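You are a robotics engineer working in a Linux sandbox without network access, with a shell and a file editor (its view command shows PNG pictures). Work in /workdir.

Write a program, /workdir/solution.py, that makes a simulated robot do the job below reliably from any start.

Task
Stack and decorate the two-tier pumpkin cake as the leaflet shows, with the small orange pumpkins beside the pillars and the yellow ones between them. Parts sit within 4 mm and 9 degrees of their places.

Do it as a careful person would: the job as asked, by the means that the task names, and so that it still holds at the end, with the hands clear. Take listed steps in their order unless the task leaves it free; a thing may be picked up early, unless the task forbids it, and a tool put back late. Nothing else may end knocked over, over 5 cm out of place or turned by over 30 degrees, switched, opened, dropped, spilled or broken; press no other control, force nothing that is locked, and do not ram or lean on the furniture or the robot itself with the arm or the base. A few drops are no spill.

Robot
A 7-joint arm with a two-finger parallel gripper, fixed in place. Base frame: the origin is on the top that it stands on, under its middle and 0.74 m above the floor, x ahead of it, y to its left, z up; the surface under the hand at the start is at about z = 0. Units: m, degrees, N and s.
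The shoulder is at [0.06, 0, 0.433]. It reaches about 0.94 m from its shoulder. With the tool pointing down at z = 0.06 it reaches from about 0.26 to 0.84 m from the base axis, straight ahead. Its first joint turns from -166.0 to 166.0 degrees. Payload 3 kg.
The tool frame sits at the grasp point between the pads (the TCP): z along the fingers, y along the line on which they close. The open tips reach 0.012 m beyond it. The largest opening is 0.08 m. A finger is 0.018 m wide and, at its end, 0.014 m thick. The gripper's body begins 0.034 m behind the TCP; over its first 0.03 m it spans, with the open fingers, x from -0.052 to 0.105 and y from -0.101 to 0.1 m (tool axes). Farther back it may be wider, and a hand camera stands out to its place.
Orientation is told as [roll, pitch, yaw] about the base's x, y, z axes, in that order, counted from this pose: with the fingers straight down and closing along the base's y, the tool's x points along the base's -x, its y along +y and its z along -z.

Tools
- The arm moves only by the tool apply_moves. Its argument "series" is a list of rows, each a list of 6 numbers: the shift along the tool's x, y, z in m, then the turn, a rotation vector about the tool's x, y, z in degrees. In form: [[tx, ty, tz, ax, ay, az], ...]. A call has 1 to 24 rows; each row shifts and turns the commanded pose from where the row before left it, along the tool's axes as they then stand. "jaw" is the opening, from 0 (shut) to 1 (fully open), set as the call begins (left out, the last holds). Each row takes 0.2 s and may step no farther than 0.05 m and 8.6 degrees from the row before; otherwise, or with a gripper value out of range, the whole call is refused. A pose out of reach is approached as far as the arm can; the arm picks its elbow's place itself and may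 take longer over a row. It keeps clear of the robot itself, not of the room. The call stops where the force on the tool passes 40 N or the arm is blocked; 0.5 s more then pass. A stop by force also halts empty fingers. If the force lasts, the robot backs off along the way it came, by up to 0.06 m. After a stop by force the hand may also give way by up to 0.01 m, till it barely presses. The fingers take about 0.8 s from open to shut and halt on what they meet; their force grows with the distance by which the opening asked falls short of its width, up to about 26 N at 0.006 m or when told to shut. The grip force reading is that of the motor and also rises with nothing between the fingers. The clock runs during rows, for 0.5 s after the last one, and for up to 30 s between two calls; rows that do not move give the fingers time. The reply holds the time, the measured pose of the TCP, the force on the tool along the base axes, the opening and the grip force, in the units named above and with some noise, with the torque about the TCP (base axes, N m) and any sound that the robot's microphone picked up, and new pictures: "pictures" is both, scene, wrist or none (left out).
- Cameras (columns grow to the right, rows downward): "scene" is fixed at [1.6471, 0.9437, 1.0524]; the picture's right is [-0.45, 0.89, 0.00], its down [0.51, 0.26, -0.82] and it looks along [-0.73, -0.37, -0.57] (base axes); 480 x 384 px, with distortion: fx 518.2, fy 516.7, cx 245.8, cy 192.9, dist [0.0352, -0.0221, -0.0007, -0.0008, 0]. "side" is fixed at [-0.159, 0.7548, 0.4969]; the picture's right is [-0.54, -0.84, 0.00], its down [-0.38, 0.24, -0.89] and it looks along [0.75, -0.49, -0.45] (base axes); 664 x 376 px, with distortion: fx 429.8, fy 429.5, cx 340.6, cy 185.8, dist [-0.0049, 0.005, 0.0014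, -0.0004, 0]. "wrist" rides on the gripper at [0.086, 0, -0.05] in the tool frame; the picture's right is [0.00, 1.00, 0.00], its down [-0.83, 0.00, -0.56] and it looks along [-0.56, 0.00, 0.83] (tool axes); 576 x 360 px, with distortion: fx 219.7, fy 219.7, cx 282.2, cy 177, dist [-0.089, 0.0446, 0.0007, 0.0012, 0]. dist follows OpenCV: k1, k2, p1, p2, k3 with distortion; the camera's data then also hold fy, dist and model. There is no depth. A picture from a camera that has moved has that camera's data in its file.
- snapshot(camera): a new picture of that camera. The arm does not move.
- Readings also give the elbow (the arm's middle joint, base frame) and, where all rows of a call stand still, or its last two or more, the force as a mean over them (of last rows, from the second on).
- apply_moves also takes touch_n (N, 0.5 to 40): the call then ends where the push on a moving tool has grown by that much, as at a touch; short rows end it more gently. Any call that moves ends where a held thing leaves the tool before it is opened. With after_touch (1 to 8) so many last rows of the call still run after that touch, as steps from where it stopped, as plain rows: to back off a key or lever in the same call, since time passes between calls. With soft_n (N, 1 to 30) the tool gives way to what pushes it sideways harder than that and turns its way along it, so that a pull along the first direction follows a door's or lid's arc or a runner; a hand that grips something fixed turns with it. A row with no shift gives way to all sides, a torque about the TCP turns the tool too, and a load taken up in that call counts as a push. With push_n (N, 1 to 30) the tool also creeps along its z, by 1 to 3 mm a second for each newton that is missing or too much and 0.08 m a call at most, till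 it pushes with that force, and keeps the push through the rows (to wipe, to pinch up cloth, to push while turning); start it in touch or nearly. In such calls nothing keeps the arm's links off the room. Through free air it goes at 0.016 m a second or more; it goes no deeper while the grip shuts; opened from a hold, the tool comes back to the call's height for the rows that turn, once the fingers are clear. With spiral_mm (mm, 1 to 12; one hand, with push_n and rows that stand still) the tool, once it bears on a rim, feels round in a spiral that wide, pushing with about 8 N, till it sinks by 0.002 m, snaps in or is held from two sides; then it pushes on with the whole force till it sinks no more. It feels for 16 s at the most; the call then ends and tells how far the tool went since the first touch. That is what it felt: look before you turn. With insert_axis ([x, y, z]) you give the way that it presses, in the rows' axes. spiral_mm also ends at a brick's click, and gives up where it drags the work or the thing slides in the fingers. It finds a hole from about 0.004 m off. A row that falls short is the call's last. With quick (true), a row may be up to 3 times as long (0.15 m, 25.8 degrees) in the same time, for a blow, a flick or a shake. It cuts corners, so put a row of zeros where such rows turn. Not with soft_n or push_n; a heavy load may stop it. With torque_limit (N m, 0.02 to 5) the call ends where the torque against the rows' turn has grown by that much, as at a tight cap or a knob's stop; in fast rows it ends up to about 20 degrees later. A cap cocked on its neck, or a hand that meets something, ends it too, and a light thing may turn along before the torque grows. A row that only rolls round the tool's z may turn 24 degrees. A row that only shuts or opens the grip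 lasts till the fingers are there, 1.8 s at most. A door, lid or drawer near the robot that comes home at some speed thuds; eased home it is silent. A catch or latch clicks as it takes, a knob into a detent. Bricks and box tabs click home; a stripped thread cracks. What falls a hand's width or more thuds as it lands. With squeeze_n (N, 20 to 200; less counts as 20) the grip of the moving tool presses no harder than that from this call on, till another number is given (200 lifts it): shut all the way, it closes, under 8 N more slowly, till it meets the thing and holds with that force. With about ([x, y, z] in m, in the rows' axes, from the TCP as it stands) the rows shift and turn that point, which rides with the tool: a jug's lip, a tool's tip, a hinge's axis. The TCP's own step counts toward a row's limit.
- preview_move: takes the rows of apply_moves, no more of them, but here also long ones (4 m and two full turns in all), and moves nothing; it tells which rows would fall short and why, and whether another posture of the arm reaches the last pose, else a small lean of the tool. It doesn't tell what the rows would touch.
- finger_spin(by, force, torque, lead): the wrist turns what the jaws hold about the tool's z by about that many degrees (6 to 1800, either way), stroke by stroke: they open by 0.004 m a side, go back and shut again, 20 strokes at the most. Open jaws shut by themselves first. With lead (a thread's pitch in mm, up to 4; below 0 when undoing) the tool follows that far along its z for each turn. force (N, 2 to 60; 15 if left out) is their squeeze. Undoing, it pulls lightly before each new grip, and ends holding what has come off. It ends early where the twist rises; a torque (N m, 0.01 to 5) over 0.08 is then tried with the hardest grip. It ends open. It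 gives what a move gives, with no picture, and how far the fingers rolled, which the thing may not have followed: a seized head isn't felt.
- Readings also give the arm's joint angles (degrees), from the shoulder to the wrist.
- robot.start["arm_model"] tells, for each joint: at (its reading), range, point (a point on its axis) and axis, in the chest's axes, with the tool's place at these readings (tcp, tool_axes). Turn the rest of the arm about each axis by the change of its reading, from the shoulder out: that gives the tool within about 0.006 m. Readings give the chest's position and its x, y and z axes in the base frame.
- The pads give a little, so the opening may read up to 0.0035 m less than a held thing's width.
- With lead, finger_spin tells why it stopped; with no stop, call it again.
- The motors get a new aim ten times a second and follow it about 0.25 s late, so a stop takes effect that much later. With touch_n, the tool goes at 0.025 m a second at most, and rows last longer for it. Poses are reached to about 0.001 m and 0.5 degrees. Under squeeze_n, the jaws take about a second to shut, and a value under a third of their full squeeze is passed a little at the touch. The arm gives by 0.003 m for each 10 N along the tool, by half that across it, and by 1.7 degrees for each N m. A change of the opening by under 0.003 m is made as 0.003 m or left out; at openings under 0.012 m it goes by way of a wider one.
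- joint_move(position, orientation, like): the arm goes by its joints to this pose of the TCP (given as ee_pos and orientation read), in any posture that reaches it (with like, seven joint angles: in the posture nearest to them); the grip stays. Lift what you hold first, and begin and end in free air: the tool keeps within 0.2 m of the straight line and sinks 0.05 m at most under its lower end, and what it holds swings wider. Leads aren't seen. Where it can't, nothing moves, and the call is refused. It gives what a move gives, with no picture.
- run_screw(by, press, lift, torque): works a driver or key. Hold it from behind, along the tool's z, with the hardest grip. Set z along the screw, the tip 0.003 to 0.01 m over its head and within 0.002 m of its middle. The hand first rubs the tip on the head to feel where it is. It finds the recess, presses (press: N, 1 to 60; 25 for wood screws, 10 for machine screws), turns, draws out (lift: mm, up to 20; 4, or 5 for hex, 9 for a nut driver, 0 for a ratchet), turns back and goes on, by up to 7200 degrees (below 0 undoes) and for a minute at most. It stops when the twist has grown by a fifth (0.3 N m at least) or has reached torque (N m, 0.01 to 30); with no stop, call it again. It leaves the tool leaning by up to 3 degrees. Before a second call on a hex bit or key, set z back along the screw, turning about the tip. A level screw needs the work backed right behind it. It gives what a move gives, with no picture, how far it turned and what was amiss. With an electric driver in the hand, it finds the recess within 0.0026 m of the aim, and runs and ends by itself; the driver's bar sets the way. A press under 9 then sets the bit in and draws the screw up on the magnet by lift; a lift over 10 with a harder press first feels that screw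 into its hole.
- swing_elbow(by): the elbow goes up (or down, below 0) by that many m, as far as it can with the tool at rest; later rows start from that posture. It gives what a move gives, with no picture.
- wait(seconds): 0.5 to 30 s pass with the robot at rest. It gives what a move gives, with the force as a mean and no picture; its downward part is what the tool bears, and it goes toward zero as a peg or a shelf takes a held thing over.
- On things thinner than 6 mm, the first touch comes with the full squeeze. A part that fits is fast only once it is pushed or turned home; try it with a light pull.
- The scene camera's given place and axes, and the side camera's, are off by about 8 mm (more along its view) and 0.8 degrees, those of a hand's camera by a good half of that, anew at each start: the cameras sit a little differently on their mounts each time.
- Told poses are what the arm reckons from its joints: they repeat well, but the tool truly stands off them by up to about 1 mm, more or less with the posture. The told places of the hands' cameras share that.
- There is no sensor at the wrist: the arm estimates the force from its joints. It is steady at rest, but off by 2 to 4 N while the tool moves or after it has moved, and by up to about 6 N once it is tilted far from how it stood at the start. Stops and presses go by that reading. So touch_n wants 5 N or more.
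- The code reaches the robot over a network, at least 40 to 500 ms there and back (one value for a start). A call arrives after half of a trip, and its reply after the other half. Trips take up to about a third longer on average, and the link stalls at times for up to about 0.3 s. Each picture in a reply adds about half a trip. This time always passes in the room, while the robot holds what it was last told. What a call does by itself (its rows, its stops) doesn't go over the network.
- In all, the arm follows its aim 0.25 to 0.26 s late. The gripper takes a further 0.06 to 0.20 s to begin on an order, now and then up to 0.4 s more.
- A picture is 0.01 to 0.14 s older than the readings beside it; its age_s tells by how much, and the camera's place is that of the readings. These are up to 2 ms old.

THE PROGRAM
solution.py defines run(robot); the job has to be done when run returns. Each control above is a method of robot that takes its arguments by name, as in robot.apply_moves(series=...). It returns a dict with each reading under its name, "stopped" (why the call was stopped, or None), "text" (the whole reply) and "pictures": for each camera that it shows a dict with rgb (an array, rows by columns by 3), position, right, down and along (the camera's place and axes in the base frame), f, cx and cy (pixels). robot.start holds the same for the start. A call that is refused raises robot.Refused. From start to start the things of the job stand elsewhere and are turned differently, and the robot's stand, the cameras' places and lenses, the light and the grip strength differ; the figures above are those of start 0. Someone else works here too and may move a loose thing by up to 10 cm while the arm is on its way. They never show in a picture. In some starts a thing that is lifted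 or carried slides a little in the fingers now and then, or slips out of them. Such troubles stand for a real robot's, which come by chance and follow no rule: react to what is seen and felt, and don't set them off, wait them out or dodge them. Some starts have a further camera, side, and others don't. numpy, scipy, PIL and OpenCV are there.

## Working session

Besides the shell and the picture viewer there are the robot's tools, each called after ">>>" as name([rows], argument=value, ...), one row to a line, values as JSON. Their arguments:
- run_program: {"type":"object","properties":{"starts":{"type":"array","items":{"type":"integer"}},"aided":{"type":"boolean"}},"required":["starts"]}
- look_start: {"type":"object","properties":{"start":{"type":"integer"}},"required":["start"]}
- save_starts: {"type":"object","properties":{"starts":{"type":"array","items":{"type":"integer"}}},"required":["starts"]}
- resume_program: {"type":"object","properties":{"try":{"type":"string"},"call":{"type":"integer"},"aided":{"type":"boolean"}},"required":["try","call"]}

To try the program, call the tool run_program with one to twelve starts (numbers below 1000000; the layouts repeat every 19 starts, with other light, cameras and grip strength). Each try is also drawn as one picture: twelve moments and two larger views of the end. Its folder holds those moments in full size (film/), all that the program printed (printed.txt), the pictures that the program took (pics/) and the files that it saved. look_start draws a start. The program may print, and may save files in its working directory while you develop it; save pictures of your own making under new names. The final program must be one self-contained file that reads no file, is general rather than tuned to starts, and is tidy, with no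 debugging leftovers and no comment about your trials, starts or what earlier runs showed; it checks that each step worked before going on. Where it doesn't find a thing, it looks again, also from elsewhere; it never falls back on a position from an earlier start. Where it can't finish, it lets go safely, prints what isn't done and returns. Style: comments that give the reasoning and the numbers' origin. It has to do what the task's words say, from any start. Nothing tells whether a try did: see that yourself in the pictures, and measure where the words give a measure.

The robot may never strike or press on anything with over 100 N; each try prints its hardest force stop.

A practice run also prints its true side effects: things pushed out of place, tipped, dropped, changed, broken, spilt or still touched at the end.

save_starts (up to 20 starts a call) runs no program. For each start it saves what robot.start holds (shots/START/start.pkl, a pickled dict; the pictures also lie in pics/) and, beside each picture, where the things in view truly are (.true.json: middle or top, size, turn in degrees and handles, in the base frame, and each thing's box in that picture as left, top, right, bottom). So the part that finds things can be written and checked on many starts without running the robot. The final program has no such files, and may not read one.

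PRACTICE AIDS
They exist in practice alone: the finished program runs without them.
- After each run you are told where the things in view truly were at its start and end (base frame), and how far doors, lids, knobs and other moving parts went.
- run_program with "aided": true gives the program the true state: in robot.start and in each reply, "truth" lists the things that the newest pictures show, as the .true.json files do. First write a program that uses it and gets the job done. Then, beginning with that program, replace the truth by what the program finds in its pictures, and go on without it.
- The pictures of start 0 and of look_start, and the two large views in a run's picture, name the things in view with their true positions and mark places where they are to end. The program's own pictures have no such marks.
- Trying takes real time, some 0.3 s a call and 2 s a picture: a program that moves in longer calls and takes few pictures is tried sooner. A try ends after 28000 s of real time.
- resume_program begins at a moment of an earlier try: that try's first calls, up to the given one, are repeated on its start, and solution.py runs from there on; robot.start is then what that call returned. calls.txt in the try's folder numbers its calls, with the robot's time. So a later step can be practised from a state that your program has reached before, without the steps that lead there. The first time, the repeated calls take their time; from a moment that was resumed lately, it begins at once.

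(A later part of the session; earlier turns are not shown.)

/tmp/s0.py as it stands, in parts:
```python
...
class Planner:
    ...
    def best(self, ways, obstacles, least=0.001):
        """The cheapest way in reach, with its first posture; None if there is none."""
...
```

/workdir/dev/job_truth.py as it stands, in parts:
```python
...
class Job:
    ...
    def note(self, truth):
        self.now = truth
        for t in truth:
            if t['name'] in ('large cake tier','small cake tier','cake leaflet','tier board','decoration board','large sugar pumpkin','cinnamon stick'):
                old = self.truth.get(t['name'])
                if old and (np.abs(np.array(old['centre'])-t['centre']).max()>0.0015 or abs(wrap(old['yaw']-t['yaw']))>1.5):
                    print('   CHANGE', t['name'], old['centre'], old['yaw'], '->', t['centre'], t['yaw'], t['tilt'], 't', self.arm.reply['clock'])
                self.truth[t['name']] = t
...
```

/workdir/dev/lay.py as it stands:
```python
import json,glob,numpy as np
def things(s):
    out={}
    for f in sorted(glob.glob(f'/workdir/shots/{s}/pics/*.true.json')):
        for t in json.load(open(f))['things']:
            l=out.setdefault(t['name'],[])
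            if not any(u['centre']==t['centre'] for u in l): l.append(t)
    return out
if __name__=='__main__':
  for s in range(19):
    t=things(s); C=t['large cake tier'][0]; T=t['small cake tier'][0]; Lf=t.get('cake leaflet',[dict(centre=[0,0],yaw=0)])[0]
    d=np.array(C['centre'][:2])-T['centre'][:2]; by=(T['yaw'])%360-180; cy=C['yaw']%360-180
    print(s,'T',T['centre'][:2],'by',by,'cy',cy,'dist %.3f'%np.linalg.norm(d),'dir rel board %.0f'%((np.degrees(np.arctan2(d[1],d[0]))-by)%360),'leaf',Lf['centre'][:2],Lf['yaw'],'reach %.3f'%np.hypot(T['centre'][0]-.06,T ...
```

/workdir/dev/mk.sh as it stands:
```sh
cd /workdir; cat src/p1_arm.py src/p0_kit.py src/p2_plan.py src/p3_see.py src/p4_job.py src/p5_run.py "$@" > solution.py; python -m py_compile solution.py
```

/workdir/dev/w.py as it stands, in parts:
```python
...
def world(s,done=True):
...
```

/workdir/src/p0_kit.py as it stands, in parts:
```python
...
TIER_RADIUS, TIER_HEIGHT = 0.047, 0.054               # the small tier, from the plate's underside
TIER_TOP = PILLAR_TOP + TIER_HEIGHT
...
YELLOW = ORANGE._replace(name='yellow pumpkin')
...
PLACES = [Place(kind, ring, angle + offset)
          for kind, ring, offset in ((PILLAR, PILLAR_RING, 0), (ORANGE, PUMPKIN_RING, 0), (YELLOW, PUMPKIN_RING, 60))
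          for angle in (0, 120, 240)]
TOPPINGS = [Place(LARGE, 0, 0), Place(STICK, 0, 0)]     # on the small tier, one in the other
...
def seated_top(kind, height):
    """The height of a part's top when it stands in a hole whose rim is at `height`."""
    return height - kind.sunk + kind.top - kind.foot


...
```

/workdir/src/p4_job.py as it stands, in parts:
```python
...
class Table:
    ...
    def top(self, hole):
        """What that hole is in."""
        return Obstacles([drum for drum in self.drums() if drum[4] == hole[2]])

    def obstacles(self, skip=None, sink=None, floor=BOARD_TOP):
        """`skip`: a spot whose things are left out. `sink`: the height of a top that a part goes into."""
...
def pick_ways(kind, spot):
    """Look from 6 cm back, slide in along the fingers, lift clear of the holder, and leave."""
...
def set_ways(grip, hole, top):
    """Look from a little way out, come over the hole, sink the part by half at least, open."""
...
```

```bash
cd /workdir; cat src/p5_run.py
```

```text
# ----------------------------------------------------------------------------------- the job

class Job:
    ATTEMPTS = 4        # at each step

    def __init__(self, robot):
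        self.robot, self.arm, self.table = robot, Arm(robot), Table()
        self.planner = Planner(self.arm)
        self.mount, self.calibrated = np.zeros(6), False
        self.held = None        # a Grip or a HeldTier
        self.origin = None      # the Way by which the held thing was taken, up to the last pose passed
        self.sandwich, self.strength = SANDWICH, 26.0       # the full squeeze; each grip tells it anew

    # ------------------------------------------------------------------------------ moving

    def load(self):
        if self.held is None:
            return []
        return [part_balls(self.held) if isinstance(self.held, Grip) else tier_balls(self.held)]

    def check_hold(self):
        """A hard part keeps the jaws apart (the pads give by up to 5 mm); the soft tier is checked by sight."""
        if isinstance(self.held, Grip) and not -0.006 < self.arm.width - 2 * self.held.kind.radius < 0.003:
            self.held = None
            raise Trouble('the thing is not in the fingers')

    def follow(self, motion):
        """A stop for a lost thing also comes when it has only slid; then the move goes on."""
        for _ in range(3):
            stopped = motion()
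            self.check_hold()
            if not stopped:
                return
            if 'left the tool' not in stopped:
                break
        raise Trouble(f'the arm was stopped ({stopped})')

    def go(self, p, R, **options):
        self.follow(lambda: self.arm.move(p, R, **options))

    def plan(self, ways, obstacles, what, least=0.001):
        way = self.planner.best(ways, obstacles, least)
        if way is None:
            raise Trouble(f'there is no free way to {what}')
        return way

    def travel(self, way):
        balls = np.vstack([hand_balls(self.arm.width), *self.load()])
        self.follow(lambda: self.planner.travel(way, self.table.obstacles(), balls))

    def back_off(self):
        """Out from between things after a step has failed; a hand that is high up is clear already."""
        arm = self.arm
        if self.table.obstacles().gap(posed(np.vstack([hand_balls(arm.width), *self.load()]), arm.p, arm.R)) < 0.01:
            arm.move(arm.p + 0.04 * (UP if self.held else way_out(arm.R)), arm.R, step=0.005)

    # ----------------------------------------------------------------------------- looking

    def past_the_hand(self, picture, hidden=()):
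        carried = finger_balls(self.arm.width) + self.load()
        return View(picture, self.mount, [posed(balls, self.arm.p, self.arm.R) for balls in carried] + list(hidden))

    def view(self, hidden=()):
        picture = self.arm.picture()
        self.check_hold()
        return self.past_the_hand(picture, hidden)

    def look_at(self, points, distance, slants, earlier=None, toward=None, hidden=()):
        """Goes where the points are in view, but not to an `earlier` place of the camera."""
        earlier = [] if earlier is None else earlier
        balls = np.vstack([hand_balls(self.arm.width), *self.load()])
        ways = view_ways(points, distance, slants, balls, earlier, toward)
        self.travel(self.plan(ways, self.table.obstacles(), 'look from', least=0.012))
        view = self.view(hidden)
        earlier.append(view.origin)
        return view

    def glance(self):
        """A first idea of the cake and the leaflet from the fixed camera, good to about 2 cm."""
        view = View(self.robot.start['pictures']['scene'])
        for middle, _, _ in search(view, CAKE_PATTERN, grid([0.3, 0], 0.75, 0.02), 0.02, least=0.7):
            self.table.cake, self.table.leaflet = Disc(middle, 0.0), find_leaflet(view, middle, least=0.55)

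    def overview(self):
        """From high up: the cake roughly, the leaflet and the two boards; sweeps the table if need be."""
        table, earlier = self.table, []
        sweep = [0.5 * heading(azimuth) for azimuth in (0, 35, -35, 70, -70)]
        middle = table.cake.middle if table.cake else sweep.pop(0)
        for _ in range(9):
            points = circle(0.25, 0.03)
            if table.leaflet:       # the boards lie left and right of the cake, as the leaflet faces it
                points = points * [0.8, 1.5, 1] @ turned('z', table.leaflet.yaw).T
            view = self.look_at(middle + points, 0.46, (5, 15, -10), earlier)
            found = search(view, CAKE_PATTERN, grid(middle, 0.3, 0.015), 0.015, least=0.6)
            if found:
                middle = found[0][0]
                table.leaflet = (find_leaflet(view, middle, table.leaflet) or find_leaflet(view, middle)
                                 or table.leaflet)
                table.patches = blue_patches(view, middle)
                if table.leaflet and len(table.patches) == 2:
                    table.cake = Disc(middle, table.cake.yaw if table.cake else 0.0)
                    return view
            elif sweep:
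                middle = sweep.pop(0)
        raise Trouble('the cake, the leaflet and the two boards were not all found')

    def calibrate(self):
        """The hand's camera is up to 1 cm off its told place; the cake's holes, seen from four sides, tell how."""
        table, views, cakes = self.table, [], []
        for turn, slant in ((-70, 28), (70, 28), (0, 38), (0, -10), (-35, 10), (35, 10)):
            view = self.look_at(table.cake.middle + circle(0.09, CAKE_TOP), 0.21, (slant,),
                                toward=azimuth_of(table.cake.middle) + turn)
            cake = find_cake(view, table.cake.middle, 0.04, table.filled)
            if cake:
                views, cakes = views + [view], cakes + [cake]
            if len(views) == 4:
                mount, cake, misfit = calibrate(views, cakes, table.filled)
                if misfit < 1.2:
                    self.mount, self.calibrated, table.cake = mount, True, cake
                    return
                break
        raise Trouble("the cake's holes were not seen in the same places from four sides")

    def locate_cake(self):
        """By its marks; once the small tier covers those, by the topmost hole."""
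        table, earlier = self.table, []
        for _ in range(3):
            top = table.stacked[-1][1] if table.stacked else CAKE_TOP
            view = self.look_at(table.cake.middle + circle(0.09, top), 0.23, (5, 18), earlier)
            if table.stacked:
                hole = find_hole(view, at_height(table.cake.middle, top), (PICK_HOLE, STICK_HOLE)[len(table.stacked) > 1], 0.025)
                cake = None if hole is None else table.cake._replace(middle=at_height(hole, 0))
            else:
                cake = find_cake(view, table.cake.middle, 0.12, table.filled)
            if cake:
                table.cake = cake
                return
        raise Trouble('the cake is not where it was')

    def missing(self):
        """The kinds of which fewer are known than the cake still needs."""
        needed = [place.kind for place in PLACES + TOPPINGS if place not in self.table.filled]
        known = [kind for kind, _ in self.table.waiting] + ([self.held.kind] if isinstance(self.held, Grip) else [])
        return [kind for kind in set(needed) if known.count(kind) < needed.count(kind)]

    def look_at_boards(self):
        """Finds the parts and the small tier; looks from other sides while something is missing."""
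        table, earlier = self.table, []
        table.waiting, table.tier = [], None
        # What stands on the cake must not be taken for a part on a board behind it.
        cake = [np.c_[np.vstack([circle(r, z) for z in (0, top)]) + [x, y, 0], np.zeros(24)]
                for x, y, r, _, top in table.drums()]
        for patch in table.patches * 4:
            points = np.vstack([patch[::3], patch[::7] + 0.09 * UP])
            view = self.look_at(points, 0.3, (15, 5, -15, 28), earlier, hidden=cake)
            poses = on_blue(view, grid(patch.mean(axis=0), 0.2, 0.003))
            for shape, count in ((PILLAR, 3), (LARGE, 1), (ORANGE, 6), (STICK, 1)):
                for kind, spot in find_parts(view, shape, poses, count):
                    if all(apart(spot, other) > 0.03 for _, other in table.waiting):
                        table.waiting.append((kind, spot))
            if table.tier is None and not table.stacked:
                table.tier = find_tier(view, patch.mean(axis=0), 0.15)
                if table.tier is not None:
                    table.board = find_board(view, table.tier) or table.board
            if not self.missing() and (table.stacked or table.tier is not None and table.board):
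                return

    def survey(self):
        view = self.overview()
        if self.calibrated:
            self.locate_cake()
        else:
            self.calibrate()
            view.remount(self.mount)
            self.table.leaflet = find_leaflet(view, self.table.cake.middle, self.table.leaflet) or self.table.leaflet
        self.look_at_boards()

    # ------------------------------------------------------------------- the upright parts

    def pick(self, kind):
        table, arm = self.table, self.arm
        options = [(self.planner.best(pick_ways(kind, spot), table.obstacles(skip=spot)), spot)
                   for other, spot in table.waiting if other is kind]
        if not any(way for way, _ in options):
            raise Trouble(f'no {kind.name} was found within reach')
        way, spot = min((option for option in options if option[0]), key=lambda option: option[0].cost)
        arm.jaws(kind.opening)
        self.travel(way)
        # Measured again from the very posture that takes it, so that the arm's own errors cancel.
        found = find_parts(self.view(), kind, grid(spot, 0.006, 0.003), 1)
        if not found or found[0][0] is not kind or apart(found[0][1], spot) > 0.006:
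            raise Trouble(f'the {kind.name} is not where it was')
        poses = [(p + found[0][1] - spot, R) for p, R in way.poses]
        self.go(*poses[1])
        self.go(*poses[2], step=0.008)
        arm.jaws(0.0, squeeze_n=20 if kind is STICK else 200)       # the full squeeze cracks cinnamon
        table.waiting = [entry for entry in table.waiting if entry[1] is not spot]
        table.holders.append((kind, spot))
        self.held, self.origin = way.note, way._replace(poses=poses)
        self.check_hold()
        self.strength = arm.squeeze
        self.go(*poses[3], step=0.006)
        self.go(*poses[4])

    def sight_held_part(self):
        """Measures the part in the grip, where it may have slid or turned; returns a view of what lies beyond it."""
        arm, picture = self.arm, self.arm.picture()
        self.check_hold()
        kind, tip, axis = self.held
        # The stick is seen end on, so a slide doesn't show.
        slides = np.arange(-0.002, kind.top - kind.grip + 0.012, 0.001) if kind is not STICK else [0.0]
        pitches = np.degrees(0.003 / (kind.top - kind.foot)) * np.arange(-4, 5)
        guesses = [(arm.p + arm.R @ turned('y', pitch) @ (tip - slide * axis), arm.R @ turned('y', pitch) @ axis)
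                   for slide, pitch in [(0.0, 0.0), *itertools.product(slides, pitches)]]
        fit = fit_part(View(picture, self.mount), kind, guesses, arm.R[:, 1], -tip @ axis, [0.001, 0.0007, 0.002, 0.01, 0.04])
        if fit:
            self.held = Grip(kind, arm.R.T @ (fit[0] - arm.p), arm.R.T @ fit[1])
        return self.past_the_hand(picture)

    def sight_hole(self, view, place):
        """The hole as this picture has it; one that doesn't show is inferred from the nearest marks."""
        table = self.table
        hole = table.hole(place)
        if not place.ring:
            return find_hole(view, hole, PICK_HOLE if place.kind is LARGE else STICK_HOLE, 0.005)
        marks = sight_marks(view, table.cake, table.filled)
        if place in marks or not marks:
            return marks.get(place)
        return hole + np.average([at_height(p - table.hole(other), 0) for other, p in marks.items()], axis=0,
                                 weights=[(apart(p, hole) + 0.02) ** -2 for p in marks.values()])

    def come_over(self, place):
        """Brings the held part to its hole; returns the hole and the tool's axes.

        Part and hole are measured in one picture, so that the camera's errors are the same for both.
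        """
        table, confirmed = self.table, False
        for _ in range(4):
            expected, planned = table.hole(place), self.held
            ways = set_ways(planned, expected, table.top(expected))
            way = self.plan(ways, table.obstacles(sink=expected[2]), 'the hole')
            self.travel(way)
            hole = self.sight_hole(self.sight_held_part(), place)
            if planned.axis @ self.held.axis < np.cos(np.radians(4)):
                continue        # the hand has to lean otherwise, and needs room for that
            if hole is not None or confirmed:
                return expected if hole is None else hole, upright(self.held, way.note)
            self.locate_cake()
            confirmed = apart(table.hole(place), expected) < 0.003
        raise Trouble('the hole was not found')

    def enters(self, over, R):
        """Sinks the tip 8 mm, feeling at rest after each step, as the force is unsteady on the move.

        A tip beside the hole meets 1.5 to 3 N for each mm, so these steps end under the 7 N that dent.
        """
        arm = self.arm
        self.go(over + 0.002 * UP, R, step=0.004, rest=2)
        force, sag = arm.force[2], arm.p[2] - over[2] - 0.002
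        for depth in (-0.0003, 0.001, 0.0023, 0.0037, 0.0055, 0.008):
            self.go(over - depth * UP, R, rest=2)
            if arm.force[2] - force > 3.2 or arm.p[2] - (over[2] - depth) - sag > 0.0015:
                self.go(over + 0.005 * UP, R)
                return False
        return True

    def set_in(self, place):
        table, arm, kind = self.table, self.arm, place.kind
        hole, R = self.come_over(place)
        aim = hole - R @ self.held.tip
        self.follow(lambda: arm.align(aim + 0.008 * UP, R, self.held.tip))
        # A hole catches a tip from 2 mm off; a ring of tries that far apart covers 4 mm.
        forward = azimuth_of(np.cross(R[:, 1], UP))
        tries = [aim] + [aim + 0.0025 * heading(forward + angle) for angle in (0, 180, 60, 240, 120, 300)]
        over = next((p for p in tries if self.enters(p, R)), None)
        if over is None:
            raise Trouble(f'the {kind.name} did not go into its hole')
        depth = sinking(self.held, over, R, table.top(table.hole(place)))
        arm.move(over - depth * UP, R, step=0.005, touch_n=6)
        self.check_hold()
        if over[2] - arm.p[2] < depth - 0.006:
            self.go(over + 0.008 * UP, R, step=0.005)
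            raise Trouble(f'the {kind.name} stuck in its hole')
        self.held = None
        arm.jaws(kind.opening - 0.004 * (kind is not STICK))
        table.filled.add(place)
        if not place.ring:
            table.stacked.append((kind.radius, seated_top(kind, hole[2])))
        self.go(arm.aim[0] - 0.03 * R[:, 2], R, step=0.01)
        self.go(arm.aim[0] + 0.03 * UP, R)
        earlier = []
        if not (stands_in(self.view(), kind, hole) or any(
                stands_in(self.look_at(hole + circle(0.04, 0.02), 0.2, (30, 40), earlier), kind, hole) for _ in range(3))):
            table.filled.remove(place)
            del table.stacked[len(table.stacked) - (not place.ring):]
            raise Trouble(f'the {kind.name} does not stand in its hole')

    def add_part(self, place):
        if self.held is None:
            self.pick(place.kind)
        self.set_in(place)

    # ---------------------------------------------------------------------- the small tier

    def measure_tier(self):
        """The tier and its board in one picture, so that the one is known well against the other."""
        table, earlier = self.table, []
        for _ in range(3):
            points = table.board.middle + board_edges(0.01, 3)[0] @ turned('z', table.board.yaw).T
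            view = self.look_at(points, 0.3, (10, 0, 25), earlier)
            tier, board = find_tier(view, table.board.middle, 0.03), find_board(view, table.board.middle)
            if tier is not None and board:
                table.tier, table.board = tier, board
                return
        raise Trouble('the small tier is not on its pedestal')

    def overhang_tier(self, azimuth):
        table, short = self.table, 0.0
        for pushes in range(5):
            goal = table.board.middle + OVERHANG * heading(azimuth)
            if apart(table.tier, goal) < 0.002:
                return
            # Leaning fingers meet the rounded edge late; a second push makes up for what the first fell short by.
            ahead = unit(at_height(goal - table.tier, 0))
            way = self.plan(push_ways(table.tier, goal + short * ahead), table.obstacles(), 'the small tier')
            self.arm.jaws(PUSH_OPENING)
            self.travel(way)
            self.follow(lambda: self.arm.align(*way.poses[1]))
            self.go(*way.poses[2], step=0.002)
            for pose in way.poses[3:]:
                self.go(*pose)
            self.arm.jaws(FULL_OPENING)
            self.measure_tier()
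            short = 0.0 if pushes % 2 else np.clip((goal - table.tier) @ ahead, 0, 0.004)
        raise Trouble('the small tier did not slide to the edge of its pedestal')

    def sight_held_tier(self):
        """Measures the tier in the grip; returns a view of what lies beyond it."""
        arm, picture = self.arm, self.arm.picture()
        view = View(picture, self.mount, [posed(balls, arm.p, arm.R) for balls in finger_balls(arm.width)])
        for droop, out in ((0, 0), (8, 0.002), (0, 0.008), (14, 0.006)):     # it turns about the lower pad's tip
            turn, pivot = turned('x', droop), np.array([0, self.held.middle[1], 0.012])
            middle = pivot + turn @ (self.held.middle + [0, 0, out] - pivot)
            fit = fit_tier(view, arm.p + arm.R @ middle, arm.R @ turn @ self.held.axis, squashed=0.13)
            if fit:
                self.held = self.held._replace(middle=arm.R.T @ (fit[0] - arm.p), axis=arm.R.T @ fit[1])
                return self.past_the_hand(picture)
        raise Trouble('the small tier is not seen in the grip')

    def scoop_tier(self):
        """Brings the lower finger under the plate; returns the journey, its first poses and the jaws' order."""
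        table, arm = self.table, self.arm
        arm.jaws(FULL_OPENING, squeeze_n=200)
        self.measure_tier()
        # The hand's model is generous at its lower end, which has to come within a hair of the table.
        obstacles = table.obstacles(skip=table.board.middle, floor=-0.01)
        way = self.plan(tier_ways(table.board, table.cake), obstacles, 'the small tier', least=0.0005)
        azimuth = way.note.azimuth
        self.overhang_tier(azimuth)
        # The jaws jerk on by several mm if something soft leaves them short of their order.
        order = arm.order_rounded_down(self.sandwich - JAW_GIVE * SANDWICH_FORCE / self.strength)
        self.travel(way)
        self.follow(lambda: arm.align(*scoop_poses(table.board.middle, azimuth)[1]))
        fit = fit_tier(self.view(), at_height(table.tier, PEDESTAL_TOP), UP, (SANDWICH - self.sandwich) / TIER_HEIGHT)
        if fit is None:
            raise Trouble('the small tier is not where it was')
        # Sideways the hand lines up with the tier; ahead it is the pedestal that limits it.
        overhang = (table.tier - table.board.middle) @ heading(azimuth)
        poses = scoop_poses(fit[0] - overhang * heading(azimuth), azimuth)
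        for pose in poses[2:5]:
            self.go(*pose, step=0.004)
        for pose in poses[5:len(SCOOP) + 1]:
            self.go(*pose, step=0.002, turn=1.0)
        return way.note, poses, order

    def sandwich_force(self):
        """A single reading is off by up to 0.7 N."""
        self.arm.wait(1.5)
        forces = []
        for _ in range(6):
            self.arm.stay()
            forces.append(self.arm.squeeze)
        return np.mean(forces)

    def take_tier(self):
        """The grip is tried in small lifts, while the tier's far edge would still come down on the pedestal."""
        journey, poses, order = self.scoop_tier()
        self.arm.jaws(order)
        self.held, self.origin = WELL_HELD._replace(offset=journey.offset), Way(0.0, poses[:len(SCOOP) + 1], None)
        self.table.tier = None
        force = self.sandwich_force()
        firm = force > 0.7 * SANDWICH_FORCE
        for pose in poses[len(SCOOP) + 1:]:
            if not firm:
                self.sandwich -= max(0.001, round((SANDWICH_FORCE - force) / SPONGE_STIFFNESS, 3))
                raise Trouble('the small tier sits loosely in the grip')
            self.origin.poses.append(pose)
            self.go(*pose, step=0.003 if pose is not poses[-1] else 0.01, turn=1.5)
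            self.sight_held_tier()
            # Farther out than 45 mm the pad is on the cake's rounded edge, and it works its way out.
            firm = self.held.middle[2] < 0.045 and self.held.axis[1] > np.cos(np.radians(4.5))
        return journey

    def return_tier(self):
        """Back onto the pedestal, and out the way that the hand came."""
        arm, poses = self.arm, self.origin.poses
        if apart(arm.p, poses[-1][0]) > 0.02:
            self.carry_tier(poses[-1], max(arm.p[2], poses[-1][0][2]))
        for pose in poses[:len(SCOOP) - 1:-1]:
            arm.move(*pose, step=0.004, turn=1.5)
        self.held = None
        arm.jaws(TIER_HEIGHT + 0.001)
        back = 0.0035 * unit(at_height(-arm.R[:, 2], 0))    # else the opening finger may land on the pedestal's rim
        self.go(arm.aim[0] + back, arm.aim[1])
        arm.jaws(FULL_OPENING)
        for p, R in poses[len(SCOOP) - 1::-1]:
            self.go(p + back, R, step=0.005, turn=1.5)

    def carry_tier(self, pose, height):
        for p, R in carry_poses((self.arm.p, self.arm.R), pose, height) + [pose]:
            q = self.planner.posture(p, R, self.arm.q)
            if q is None:
                raise Trouble('there is no free way for the small tier')
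            self.follow(lambda: self.planner.swing(p, R, q))

    def seat_tier(self, journey):
        table, arm = self.table, self.arm
        self.carry_tier(stack_poses(self.held, table.cake, journey.pillar)[0], journey.height)
        # The tier and the pillars' mouths in one picture: the camera's errors are the same for both.
        mouths = sight_marks(self.sight_held_tier(), table.cake, table.filled)
        if len(mouths) < 2:
            raise Trouble('the pillars are not where they were')
        shift = at_height(np.mean([p - table.hole(place) for place, p in mouths.items()], axis=0), 0)
        cake = table.cake._replace(middle=table.cake.middle + shift)
        poses = stack_poses(self.held, cake, journey.pillar)
        self.follow(lambda: arm.align(*poses[1]))
        for pose in poses[2:len(LOWER)]:
            self.go(*pose, step=0.002)
        self.held = None
        arm.jaws(FULL_OPENING)
        table.stacked.append((TIER_RADIUS, TIER_TOP))
        for pose in poses[len(LOWER):-2]:
            self.go(*pose, step=0.003, turn=1.5)
        self.go(*poses[-2], step=0.01)
        fit = fit_tier(self.view(), at_height(cake.middle, PILLAR_TOP), UP)
        self.go(*poses[-1])
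        # A peg on a pillar's rim would hold that side 12 mm up, which tilts the tier by 10 degrees.
        if fit is None or np.linalg.norm(fit[0] - at_height(cake.middle, PILLAR_TOP)) > 0.004 or fit[1][2] < np.cos(np.radians(3)):
            raise Trouble('the small tier does not sit on its pillars')

    def stack_tier(self):
        self.locate_cake()
        self.seat_tier(self.take_tier())

    # ---------------------------------------------------------------------------- the whole

    def put_back(self):
        """Takes the held part back to its holder."""
        kind, slid = self.held.kind, self.held.tip - self.origin.note.tip
        poses = [(p - R @ slid, R) for p, R in self.origin.poses]
        q = self.planner.posture(*poses[-1])
        self.travel(Way(0.0, poses[-1:], None, q=self.arm.q if q is None else q))
        self.go(*poses[3], step=0.006)
        self.arm.move(*poses[2], step=0.003, touch_n=6)
        self.held = None
        self.arm.jaws(kind.opening)
        for pose in poses[1::-1]:
            self.go(*pose, step=0.005)

    def get_clear(self, empty_handed):
        if isinstance(self.held, HeldTier):
            self.return_tier()
        self.back_off()
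        if self.held and empty_handed:
            self.put_back()

    def attempt(self, step, *arguments):
        """After any trouble, everything is looked at anew: things may have been moved or have fallen."""
        for failures in range(self.ATTEMPTS):
            try:
                if failures:
                    self.get_clear(empty_handed=failures == 2)
                if failures or not self.table.patches:
                    self.survey()
                return step(*arguments)
            except Trouble as trouble:
                last = trouble
        raise last

    def give_up(self, trouble):
        try:
            self.get_clear(empty_handed=True)
        except Trouble as further:
            print(f'Could not put the held thing back: {further}.')
        left = [place.kind.name for place in PLACES + TOPPINGS if place not in self.table.filled]
        print(f'Stopped: {trouble}. Not done:', ', '.join(left + ['small tier'] * (not self.table.stacked)))

    def run(self):
        self.glance()
        try:
            for place in PLACES:
                self.attempt(self.add_part, place)
            self.attempt(self.stack_tier)
            for place in TOPPINGS:
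                self.attempt(self.add_part, place)
        except Trouble as trouble:
            self.give_up(trouble)


def run(robot):
    Job(robot).run()
```

```bash
cd /workdir; cat src/p0_kit.py src/p4_job.py
```

```text
# ----------------------------------------------------------------------------------- the kit

BOARD_TOP = 0.012
CAKE_TOP, CAKE_RADIUS = 0.078, 0.103                  # the large tier, with its piped edge
PILLAR_RING, PUMPKIN_RING = 0.045, 0.081              # the circles that its holes lie on
PILLAR_HOLE, PICK_HOLE, PILLAR_MOUTH, STICK_HOLE = 0.0082, 0.0029, 0.005, 0.0045    # radii
PILLAR_TOP = 0.127
PEDESTAL_TOP, PEDESTAL_RADIUS = 0.052, 0.03
PLATE_RADIUS, PLATE_THICKNESS, PEG_LENGTH = 0.068, 0.004, 0.012
TIER_RADIUS, TIER_HEIGHT = 0.047, 0.054               # the small tier, from the plate's underside
TIER_TOP = PILLAR_TOP + TIER_HEIGHT
SPONGE_HEIGHTS = (0.013, 0.024, 0.026, 0.028, 0.030, 0.042, 0.044)
CREAM_EDGES = ((0.016, 1), (0.0214, -1), (0.0333, 1), (0.0387, -1))     # height; +1: the cream is above
TIER_BOARD = ((-0.115, -0.1), (0.185, 0.1))           # corners, from the pedestal, x toward the pillars
LEAFLET_SIZE, LEAFLET_LEAN, LEAFLET_TOP = np.array([0.42, 0.308]), 30.5, 0.27    # the tallest thing

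# A part that stands upright in a holder and goes upright into a hole. foot, top, holder (its rim)
# and grip (the TCP) are heights while it is in the holder; `sunk` is how deep it goes into its hole.
# The grip is deep, with pad to spare if the part slides in it. Leans: pillars
# stand at the edge of the reach, so the fingers point outward; for pumpkins the hand leans away
# from the pillars and the camera looks down on the hole; the stick stands close under the robot's
# plate and is taken almost from the side, with the pads' front half (`short`).
Kind = namedtuple('Kind', 'name radius foot top holder grip short sunk opening leans')
PILLAR = Kind('pillar', 0.008, 0.012, 0.127, 0.027, 0.113, 0.0, 0.066, 0.036, (15, 25, 35))
ORANGE = Kind('orange pumpkin', 0.0125, 0.014, 0.058, 0.034, 0.046, 0.0, 0.020, 0.040, (-15, -22))
YELLOW = ORANGE._replace(name='yellow pumpkin')
LARGE = Kind('large pumpkin', 0.022, 0.014, 0.068, 0.034, 0.052, 0.0, 0.020, 0.060, (-15, -25, -35))
STICK = Kind('cinnamon stick', 0.004, 0.012, 0.052, 0.027, 0.0435, 0.004, 0.014, 0.020, (-40, -48, -55, -62))

# A hole in the large tier: the part that it takes, its circle and its azimuth from a pillar's hole.
Place = namedtuple('Place', 'kind ring angle')
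PLACES = [Place(kind, ring, angle + offset)
          for kind, ring, offset in ((PILLAR, PILLAR_RING, 0), (ORANGE, PUMPKIN_RING, 0), (YELLOW, PUMPKIN_RING, 60))
          for angle in (0, 120, 240)]
TOPPINGS = [Place(LARGE, 0, 0), Place(STICK, 0, 0)]     # on the small tier, one in the other

Pose = namedtuple('Pose', 'middle yaw')


def seated_top(kind, height):
    """The height of a part's top when it stands in a hole whose rim is at `height`."""
    return height - kind.sunk + kind.top - kind.foot


class Disc(Pose):
    """The large tier; yaw is the azimuth of a pillar's hole."""

    def hole(self, place):
        return at_height(self.middle + place.ring * heading(self.yaw + place.angle), CAKE_TOP)



# ------------------------------------------------------------------- ways of doing each thing

CAMERA = np.array([0.087, 0.0, -0.05])                                      # in the tool's axes
CAMERA_AXES = np.array([[0, 1, 0], [-0.83, 0, -0.56], [-0.56, 0, 0.83]]).T  # right, down, along
GAZE = 23       # from the fingers to the middle of the picture's part above them

Grip = namedtuple('Grip', 'kind tip axis')  # a held part's lower end and its axis, in the tool's axes


def part_balls(grip):
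    kind = grip.kind
    if kind in (PILLAR, STICK):
        stations = [(h, kind.radius) for h in np.linspace(kind.radius, kind.top - kind.foot - kind.radius, 12)]
    else:
        stations = [(0.002, 0.002), (0.01, 0.002), ((kind.holder + kind.top) / 2 - kind.foot, kind.radius)]
    return np.array([[*(grip.tip + h * grip.axis), r] for h, r in stations])


def finger_balls(opening):
    """Each finger with its mount, a little enlarged: what has to be left out of a picture."""
    finger = np.vstack([FINGER, [[x, y, -0.046, 0.003] for x in (-0.009, 0.009) for y in (0.014, 0.03)]])
    finger = finger + [0, opening / 2, 0, 0.0015]
    return [finger, finger * [1, -1, 1, 1]]


def sight_balls(target):
    """Points on the line from the camera to `target` (tool axes), which must not be hidden."""
    way = CAMERA - target
    lengths = np.arange(0.02, np.linalg.norm(way), 0.01)
    return np.c_[target + lengths[:, None] * unit(way), np.zeros(len(lengths))]


def way_out(R):
    """Straight up; backward along the fingers where they lie nearly level under something."""
    return UP if R[2, 2] < -0.8 else -R[:, 2]


class Table:
    """Where the things are, as last seen."""

    def __init__(self):
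        self.cake = self.leaflet = None
        self.board = None       # the tier board: its pedestal, and the azimuth of the pillars' end
        self.tier = None        # the small tier's middle while it stands on the pedestal
        self.patches = []       # the two blue boards, as points
        self.waiting = []       # (kind, place) of the parts in their holders
        self.holders = []       # (kind, place) of the emptied holders
        self.filled = set()     # the PLACES that are done
        self.stacked = []       # (radius, top) of the small tier and of what stands on it

    def hole(self, place):
        if place.ring:
            return self.cake.hole(place)
        return at_height(self.cake.middle, self.stacked[(LARGE, STICK).index(place.kind)][1])

    def drums(self):
        """The cake so far."""
        drums = [(*self.cake.middle[:2], CAKE_RADIUS, 0, CAKE_TOP)]
        drums += [(*self.hole(p)[:2], p.kind.radius, 0, seated_top(p.kind, CAKE_TOP)) for p in self.filled if p.ring]
        if self.stacked:
            drums.append((*self.cake.middle[:2], PLATE_RADIUS, 0, PILLAR_TOP + PLATE_THICKNESS))
        return drums + [(*self.cake.middle[:2], radius, 0, top) for radius, top in self.stacked]

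    def top(self, hole):
        """What that hole is in."""
        return Obstacles([drum for drum in self.drums() if drum[4] == hole[2]])

    def obstacles(self, skip=None, sink=None, floor=BOARD_TOP):
        """`skip`: a spot whose things are left out. `sink`: the height of a top that a part goes into."""
        drums = [(*p[:2], kind.radius, 0, kind.top) for kind, p in self.waiting]
        drums += [(*p[:2], 0.012 if kind is PILLAR else 0.009, 0, kind.holder) for kind, p in self.holders]
        if self.board:
            drums.append((*self.board.middle[:2], PEDESTAL_RADIUS, 0, PEDESTAL_TOP))
        if self.tier is not None:
            drums += [(*self.tier[:2], PLATE_RADIUS, 0, PEDESTAL_TOP + PLATE_THICKNESS),
                      (*self.tier[:2], TIER_RADIUS, 0, PEDESTAL_TOP + TIER_HEIGHT)]
        drums = [d for d in drums if skip is None or apart(d, skip) > 0.02]
        if self.cake:
            drums += [(*d[:4], d[4] - 0.03 * (d[4] == sink)) for d in self.drums()]
        if not self.leaflet:
            return Obstacles(drums, floor=LEAFLET_TOP)
        axes, half = turned('z', self.leaflet.yaw) @ turned('y', LEAFLET_LEAN), np.array([0.03, *LEAFLET_SIZE / 2])
        return Obstacles(drums, [(self.leaflet.middle + axes @ (half * [1, 0, 1]), axes, half)], floor)


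def view_ways(points, distance, slants, balls, earlier=(), toward=None):
    """Poses that show the points above the fingers, looking at one of the `slants` from straight down."""
    for (rank, slant), yaw in itertools.product(enumerate(slants), range(0, 360, 15)):
        R = leaning(yaw, slant - GAZE)
        camera = points.mean(axis=0) - distance * leaning(yaw, slant)[:, 2]
        right, down, ahead = ((points - camera) @ R @ CAMERA_AXES).T
        outside = (np.abs(right) > 1.15 * ahead) | (down < -0.75 * ahead) | (down > 0.27 * ahead)
        again = sum(np.linalg.norm(camera - c) < 0.3 * distance for c in earlier)
        astray = 0.0 if toward is None else abs(wrap(yaw - toward)) / 60
        yield Way(3 * outside.mean() + 0.1 * rank + again + astray, [(camera - R @ CAMERA, R)], [balls])


def pick_ways(kind, spot):
    """Look from 6 cm back, slide in along the fingers, lift clear of the holder, and leave."""
    spread, shut = hand_balls(kind.opening), hand_balls(2 * kind.radius)
    for (rank, lean), yaw in itertools.product(enumerate(kind.leans), range(0, 360, 15 if kind is not STICK else 6)):
        R = leaning(yaw, lean)
        fingers = R[:, 2]
        grasp = at_height(spot, kind.grip) - kind.short * fingers
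        grip = Grip(kind, R.T @ (at_height(spot, kind.foot) - grasp), R.T @ UP)
        lifted = grasp + (kind.holder - kind.foot + 0.002) * UP
        sight = sight_balls(R.T @ (at_height(spot, kind.top) - grasp) + [0, 0, 0.06])
        poses = [grasp - 0.06 * fingers, grasp - 0.025 * fingers, grasp, lifted, lifted + 0.05 * way_out(R)]
        balls = [np.vstack([spread, sight]), spread, spread, shut, np.vstack([shut, part_balls(grip)])]
        yield Way(0.1 * rank, [(p, R) for p in poses], balls, grip)


def upright(grip, yaw):
    """The tool's axes with which the held part stands upright."""
    return leaning(yaw, np.degrees(np.arctan2(-grip.axis[0], -grip.axis[2])))


def sinking(grip, over, R, top):
    """How deep the part is pushed in from the pose `over`. The fit is loose, so it settles the rest by itself.

    The hand stays 2.5 mm off the drum `top`, and the part 3.5 mm off the bottom of its hole.
    """
    return min(grip.kind.sunk - 0.0035, top.gap(posed(hand_balls(grip.kind.opening), over, R)) - 0.0025)


def set_ways(grip, hole, top):
    """Look from a little way out, come over the hole, sink the part by half at least, open."""
    kind = grip.kind
    holding, spread = np.vstack([hand_balls(2 * kind.radius), part_balls(grip)]), hand_balls(kind.opening - 0.004)
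    for yaw in range(0, 360, 10):
        R = upright(grip, yaw)
        over = hole - R @ grip.tip
        depth = sinking(grip, over, R, top)
        look = over + 0.008 * UP + (0.03 * UP if kind is PILLAR else -0.05 * R[:, 2])   # the part mustn't hide the hole
        poses = [look, over + 0.008 * UP, over - depth * UP]
        balls = [np.vstack([holding, sight_balls(R.T @ (hole - look))]), holding, spread]
        if depth > kind.sunk / 2:
            yield Way(1 - depth / kind.sunk, [(p, R) for p in poses], balls, yaw)


# The small tier is wider than the jaws open and its plate is too thin to carry it in a pinch, so it
# is taken as a sandwich: one finger under the plate, the other on the icing. The hand is 0.2 m tall
# this way round and can only get under the plate pitched by 29 degrees; the lower finger then tips
# the tier on its pedestal. Each stage is (distance of the lower pad's heel from the pedestal's axis,
# its height, the hand's pitch). The tip stops 3 mm short of the pedestal, and the last stage is such
# that the tier lies parallel to the fingers when the upper pad arrives, else that pad levers it out.
HEEL = np.array([0.0, -FULL_OPENING / 2, -0.005])
SCOOP = [(0.097, 0.066, 36), (0.077, 0.0505, 34), (0.065, 0.0495, 31), (0.056, 0.0495, 29),
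         (0.050, 0.0515, 27.5), (0.0495, 0.058, 22), (0.047, 0.060, 19.5)]
LIFT = [(0.006, 18), (0.012, 17), (0.03, 14), (0.13, 14)]       # (rise, pitch) with the tier in the grip
# The upper pad only gets wholly onto the icing if the tier overhangs toward the hand. Its pegs
# stand 11 mm off the pedestal, so this much is free.
OVERHANG = 0.008
# The cake pushes back with 0.6 N for each mm under 53 mm and dents from 7 N on; with less than
# 2.5 N the tier's weight levers it out of the grip. This width gives 3 to 4 N.
SANDWICH, SANDWICH_FORCE, SPONGE_STIFFNESS = 0.0475, 3.2, 600.0
JAW_GIVE = 0.006        # how far the jaws stay short of their order at the full squeeze

# The tier in that grip, in the tool's axes: the middle of its underside and its axis, and the
# hand's azimuth from a peg.
HeldTier = namedtuple('HeldTier', 'middle axis offset')
WELL_HELD = HeldTier(np.array([0.0, -TIER_HEIGHT / 2, 0.041]), np.array([0.0, 1.0, 0.0]), 60.0)


def tier_balls(held):
    """The plate's rim, the circle of the pegs' tips and the cake."""
    forward = unit(np.cross([1, 0, 0], held.axis))
    rim = circle(1, 0, 24) @ [np.cross(held.axis, forward), forward, held.axis]
    return np.vstack([np.c_[held.middle + radius * rim + rise * held.axis, np.full(len(rim), ball)]
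                      for radius, rise, ball in ((0.064, 0.002, 0.004), (0.042, -0.006, 0.006), (0.03, 0.034, 0.018))])


def heel_pose(middle, azimuth, reach, height, pitch):
    """The pose of the open hand whose lower pad's heel is `reach` from the axis through `middle`."""
    R = sideways(azimuth, pitch)
    return at_height(middle + reach * heading(azimuth), height) - R @ HEEL, R


def scoop_poses(middle, azimuth):
    """From above, under the plate, and up again."""
    poses = [heel_pose(middle, azimuth, *stage) for stage in SCOOP]
    lifted = [(poses[-1][0] + rise * UP, sideways(azimuth, pitch)) for rise, pitch in LIFT]
    return [(poses[0][0] + 0.1 * UP, poses[0][1])] + poses + lifted


PUSH_OPENING = 0.016


def push_ways(middle, goal):
    """Two finger tips, a little apart so that it doesn't turn, slide the tier by its upper edge.

    The hand leans over the tier, as its far side is out of the upright hand's reach. Where the
    wrist is at its end, the hand may stand askew by less than the angle of friction (19 degrees).
    """
    ahead = unit(at_height(goal - middle, 0))
    for lean, flip, skew in itertools.product((12, 20, 24, 28, 34), (0, 1), (0, 8, -8, 16, -16)):
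        facing = azimuth_of(ahead) + skew
        R = leaning(facing + 180 * flip, (2 * flip - 1) * lean)
        flank = 0.0083 * np.sign(R[2, 0]) * R[:, 0]     # half a finger's width, less what the gap swallows
        end = at_height(goal - TIER_RADIUS * heading(facing), PEDESTAL_TOP + TIER_HEIGHT) + flank
        behind = end - (apart(goal, middle) + 0.009) * ahead
        poses = [behind + 0.05 * UP, behind, end, end - 0.008 * ahead, behind + 0.05 * UP]
        yield Way(lean / 40 + abs(skew) / 20, [(p, R) for p in poses], [HAND] * len(poses))


# The tier comes down tilted, far peg first, as the hand has to pitch by this much to pass the pumpkins.
SEATING_PITCH = 19.5
# (rise, shift toward the hand) of that peg's root over its pillar's mouth; it comes down on its own slant.
LOWER = [(0.06, 0.0), (0.016, -0.004), (0.009, -0.003), (0.003, -0.001)]
# Opened, the lower finger lets the near pegs down into their pillars. Its heel follows the plate's
# arc, so as not to drag it: (shift outward, height, pitch). Then it leaves between plate and pumpkin.
SINK = [(0.001, 0.143, 23.5), (0.0015, 0.136, 27.5), (0.002, 0.129, 30.5), (0.003, 0.1235, 33)]
LEAVE = [(0.06, 0.1235, 27), (0.085, 0.1245, 22), (0.12, 0.137, 22), (0.15, 0.2, 22)]


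def stack_poses(held, cake, pillar):
    """`pillar`: the azimuth of the one that takes the far peg."""
    far = wrap(held.offset - 180, 120) + 180
    toward = np.array([np.sin(np.radians(far)), 0, -np.cos(np.radians(far))])
    peg = held.middle + PILLAR_RING * unit(toward - (toward @ held.axis) * held.axis)
    R, out = sideways(pillar + far, SEATING_PITCH), heading(pillar + far)
    seated = at_height(cake.middle + PILLAR_RING * heading(pillar), PILLAR_TOP) - R @ peg
    poses = [(seated + rise * UP + shift * out, R) for rise, shift in LOWER]
    heel = poses[-1][0] + R @ HEEL
    axis = heel - (heel - cake.middle) @ out * out
    return (poses + [heel_pose(heel, pillar + far, *stage) for stage in SINK]
            + [heel_pose(axis, pillar + far, *stage) for stage in LEAVE])


def carry_poses(first, last, height):
    """Stops between two poses, close enough for joint moves to keep the tier level."""
    start = azimuth_of(-first[1][:, 2])
    turn = wrap(azimuth_of(-last[1][:, 2]) - start)
    return [(at_height(first[0] + share * (last[0] - first[0]), height), sideways(start + share * turn, LIFT[-1][1]))
            for share in np.linspace(0, 1, int(abs(turn) / 25) + 3)]


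Journey = namedtuple('Journey', 'azimuth offset pillar height')


def tier_ways(board, cake):
    """The whole journey at once, as the wrist must not flip on it.

    The pegs can't be seen; they lie 60 and 180 degrees from the board's long axis. Midway between
    two of them the tier tips straight; from nearer to one it tends to roll off sideways.
    """
    spread, holding = hand_balls(FULL_OPENING), np.vstack([hand_balls(SANDWICH), tier_balls(WELL_HELD)])
    upper = HAND[HAND[:, 1] > -0.05]    # at the pillars, the lower end passes the cake alike from all sides
    for side, off in itertools.product((0, 120, 240), (0, -3, 3, -6, 6, -9, 9, -12, 12, -16, 16, -20, 20)):
        azimuth, held = board.yaw + side + off, WELL_HELD._replace(offset=60 + off)
        taking = scoop_poses(board.middle, azimuth)
        for pillar, height in itertools.product(cake.yaw + np.array([0, 120, 240]), (0.24, 0.3)):
            seating = stack_poses(held, cake, pillar)
            carry = carry_poses(taking[-1], seating[0], height)
            balls = ([spread] * (1 + len(SCOOP)) + [holding] * (len(LIFT) + len(carry) + 1)
                     + [upper] * (len(seating) - 1))
            yield Way(abs(off) / 5 + height, taking + carry + seating, balls, Journey(azimuth, held.offset, pillar, height))
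```

```bash
cd /workdir; sh dev/mk.sh; cat dev/lib.py | head -40; cat > dev/t7.py <<'E'
from w import *
import time
for s in range(19):
    w,pl=world(s); out=[]
    t0=time.time()
    w.filled=set(); w.waiting+=w.holders; w.holders=[]
    for place in PLACES+TOPPINGS:
        kind=ORANGE if place.kind is YELLOW else place.kind
        if place.kind is LARGE: w.tier=None; w.stacked.append((TIER_RADIUS,TIER_TOP))
        opts=[(pl.best(pick_ways(kind,spot),w.obstacles(skip=spot)),spot) for k,spot in w.waiting if k is kind]
        ok=[o for o in opts if o[0]]
        if not ok: out.append('NOPICK'); continue
        way,spot=min(ok,key=lambda o:o[0].cost)
        w.waiting=[e for e in w.waiting if e[1] is not spot]; w.holders.append((kind,spot))
        hole=w.hole(place)
        sw=pl.best(set_ways(way.note,hole,w.top(hole)),w.obstacles(sink=hole[2]))
        if sw is None: out.append('%d/%d NOSET'%(len(ok),len(opts)))
        else:
            lean=np.degrees(np.arctan2(-way.note.axis[0],-way.note.axis[2]))
            out.append('%d/%d l%.0f d%.0f'%(len(ok),len(opts),lean,1e3*(sw.poses[1][0][2]-0.008-sw.poses[2][0][2])))
        w.filled.add(place)
        if not place.ring: w.stacked.append((kind.radius,seated_top(kind,hole[2])))
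    print(s,' | '.join(out),'%.0fs'%(time.time()-t0),flush=True)
E
cd dev; timeout 550 python t7.py
```

```text
import sys,time,warnings
exec(''.join(open(f'/workdir/src/{n}.py').read() for n in ('p1_arm','p0_kit','p2_plan','p3_see','p4_job')))
from data import *
np.set_printoptions(suppress=True,precision=2,linewidth=200)
def fingers(d):
    f=np.vstack([FINGER,[[x,y,-0.046,0.003] for x in(-0.009,0.009) for y in (0.014,0.03)]])+[0,d['w']/2,0,0.0015]
    return [posed(f*[1,s,1,1],d['ee_pos'],d['R']) for s in (1,-1)]
def V(d,mount=np.zeros(6)): return View(d,mount,fingers(d) if 'w' in d else ())
def T(d,name): return [t for t in d['truth'] if t['name']==name]
M=pickle.load(open('/workdir/dev/mounts.pkl','rb'))
NM={'pillar':'cake pillar','orange pumpkin':'small sugar pumpkin','yellow pumpkin':'small sugar pumpkin','large pumpkin':'large sugar pumpkin','cinnamon stick':'cinnamon stick'}
KIND={k.name:k for k in (PILLAR,ORANGE,YELLOW,LARGE,STICK)}
def patch(d,v,P,r=30,k=3,text=''):
    u=v.pixels(P); im=up(cv2.getRectSubPix(bgr(d),(2*r,2*r),tuple(map(float,u))),k); cv2.drawMarker(im,(r*k,r*k),(0,255,0),0,8,1)
    cv2.putText(im,text,(2,12),0,0.45,(0,0,255),1); return im
0 3/3 l15 d62 | 2/2 l15 d62 | 1/1 l15 d62 | 6/6 l-15 d16 | 5/5 l-15 d16 | 4/4 l-15 d16 | 3/3 l-15 d16 | 2/2 l-15 d16 | 1/1 l-22 d15 | 1/1 l-25 d16 | 1/1 l-40 d11 15s
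1 3/3 l15 d62 | 2/2 l15 d62 | 1/1 l15 d62 | 6/6 l-15 d16 | 5/5 l-15 d16 | 4/4 l-15 d16 | 3/3 l-15 d16 | 2/2 l-15 d16 | 1/1 l-15 d16 | 1/1 l-35 d16 | 1/1 l-40 d11 18s
2 3/3 l15 d62 | 2/2 l15 d62 | 1/1 l15 d62 | 6/6 l-15 d16 | 5/5 l-15 d16 | 4/4 l-15 d16 | 3/3 l-15 d16 | 2/2 l-15 d16 | 1/1 l-15 d16 | 1/1 l-25 d16 | 1/1 l-40 d11 14s
3 3/3 l15 d62 | 2/2 l15 d62 | 1/1 l15 d62 | 6/6 l-15 d16 | 5/5 l-15 d16 | 4/4 l-15 d16 | 3/3 l-15 d16 | 2/2 l-15 d16 | 1/1 l-22 d15 | 1/1 l-25 d16 | 1/1 l-40 d11 11s
4 3/3 l15 d62 | 2/2 l15 d62 | 1/1 l25 d62 | 6/6 l-15 d16 | 5/5 l-15 d16 | 4/4 l-15 d16 | 3/3 l-15 d16 | 2/2 l-15 d16 | 1/1 l-15 d16 | 1/1 l-25 d16 | 1/1 l-40 d11 13s
5 3/3 l15 d62 | 2/2 l15 d62 | 1/1 l25 d62 | 6/6 l-15 d16 | 5/5 l-15 d16 | 4/4 l-15 d16 | 3/3 l-15 d16 | 2/2 l-15 d16 | 1/1 l-15 d16 | 1/1 l-25 d16 | 1/1 l-40 d11 16s
6 3/3 l15 d62 | 2/2 l15 d62 | 1/1 l15 d62 | 6/6 l-15 d16 | 5/5 l-15 d16 | 4/4 l-15 d16 | 3/3 l-15 d16 | 2/2 l-15 d16 | 1/1 l-15 d16 | 1/1 l-25 d16 | 1/1 l-40 d11 21s
7 3/3 l15 d62 | 2/2 l15 d62 | 1/1 l15 d62 | 6/6 l-15 d16 | 5/5 l-15 d16 | 4/4 l-15 d16 | 3/3 l-15 d16 | 2/2 l-15 d16 | 1/1 l-22 d15 | 1/1 l-25 d16 | 1/1 l-40 d11 17s
8 3/3 l15 d62 | 2/2 l15 d62 | 1/1 l15 d62 | 6/6 l-15 d16 | 5/5 l-15 d16 | 4/4 l-15 d16 | 3/3 l-15 d16 | 2/2 l-15 d16 | 1/1 l-15 d16 | 1/1 l-25 d16 | 1/1 l-40 d11 18s
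9 3/3 l15 d62 | 2/2 l15 d62 | 1/1 l15 d62 | 6/6 l-15 d16 | 5/5 l-15 d16 | 4/4 l-22 d15 | 3/3 l-22 d15 | 2/2 l-15 d16 | 1/1 l-15 d16 | 1/1 l-35 d16 | 1/1 l-40 d11 26s
10 3/3 l15 d62 | 2/2 l15 d62 | 1/1 l25 d62 | 6/6 l-15 d16 | 5/5 l-15 d16 | 4/4 l-15 d16 | 3/3 l-15 d16 | 2/2 l-15 d16 | 1/1 l-15 d16 | 1/1 l-25 d16 | 1/1 l-40 d11 22s
11 3/3 l15 d62 | 2/2 l15 d62 | 1/1 l25 d62 | 6/6 l-15 d16 | 5/5 l-15 d16 | 4/4 l-15 d16 | 3/3 l-15 d16 | 2/2 l-15 d16 | 1/1 l-15 d16 | 1/1 l-25 d16 | 1/1 l-40 d11 19s
12 3/3 l15 d62 | 2/2 l15 d62 | 1/1 l15 d62 | 6/6 l-15 d16 | 5/5 l-15 d16 | 4/4 l-15 d16 | 3/3 l-15 d16 | 2/2 l-15 d16 | 1/1 l-22 d15 | 1/1 l-25 d16 | 1/1 l-40 d11 20s
13 3/3 l15 d62 | 2/2 l15 d62 | 1/1 l15 d62 | 6/6 l-15 d16 | 5/5 l-15 d16 | 4/4 l-15 d16 | 3/3 l-15 d16 | 2/2 l-15 d16 | 1/1 l-15 d16 | 1/1 l-25 d16 | 1/1 l-40 d11 14s
14 3/3 l15 d62 | 2/2 l15 d62 | 1/1 l25 d62 | 6/6 l-15 d16 | 5/5 l-15 d16 | 4/4 l-15 d16 | 3/3 l-15 d16 | 2/2 l-15 d16 | 1/1 l-22 d15 | 1/1 l-25 d16 | 1/1 l-48 d11 17s
15 3/3 l15 d62 | 2/2 l15 d62 | 1/1 l15 d62 | 6/6 l-15 d16 | 5/5 l-15 d16 | 4/4 l-15 d16 | 3/3 l-15 d16 | 2/2 l-15 d16 | 1/1 l-22 d15 | 1/1 l-25 d16 | NOPICK 13s
16 3/3 l15 d62 | 2/2 l15 d62 | 1/1 l15 d62 | 6/6 l-15 d16 | 5/5 l-15 d16 | 4/4 l-15 d16 | 3/3 l-15 d16 | 2/2 l-15 d16 | 1/1 l-22 d15 | 1/1 l-25 d16 | 1/1 l-40 d11 13s
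17 3/3 l15 d62 | 2/2 l15 d62 | 1/1 l25 d62 | 6/6 l-15 d16 | 5/5 l-15 d16 | 4/4 l-15 d16 | 3/3 l-15 d16 | 2/2 l-15 d16 | 1/1 l-22 d15 | 1/1 l-35 d16 | 1/1 l-40 d11 14s
18 3/3 l15 d62 | 2/2 l15 d62 | 1/1 l25 d62 | 6/6 l-15 d16 | 5/5 l-15 d16 | 4/4 l-15 d16 | 3/3 l-15 d16 | 2/2 l-15 d16 | 1/1 l-15 d16 | 1/1 l-25 d16 | 1/1 l-40 d11 19s
```

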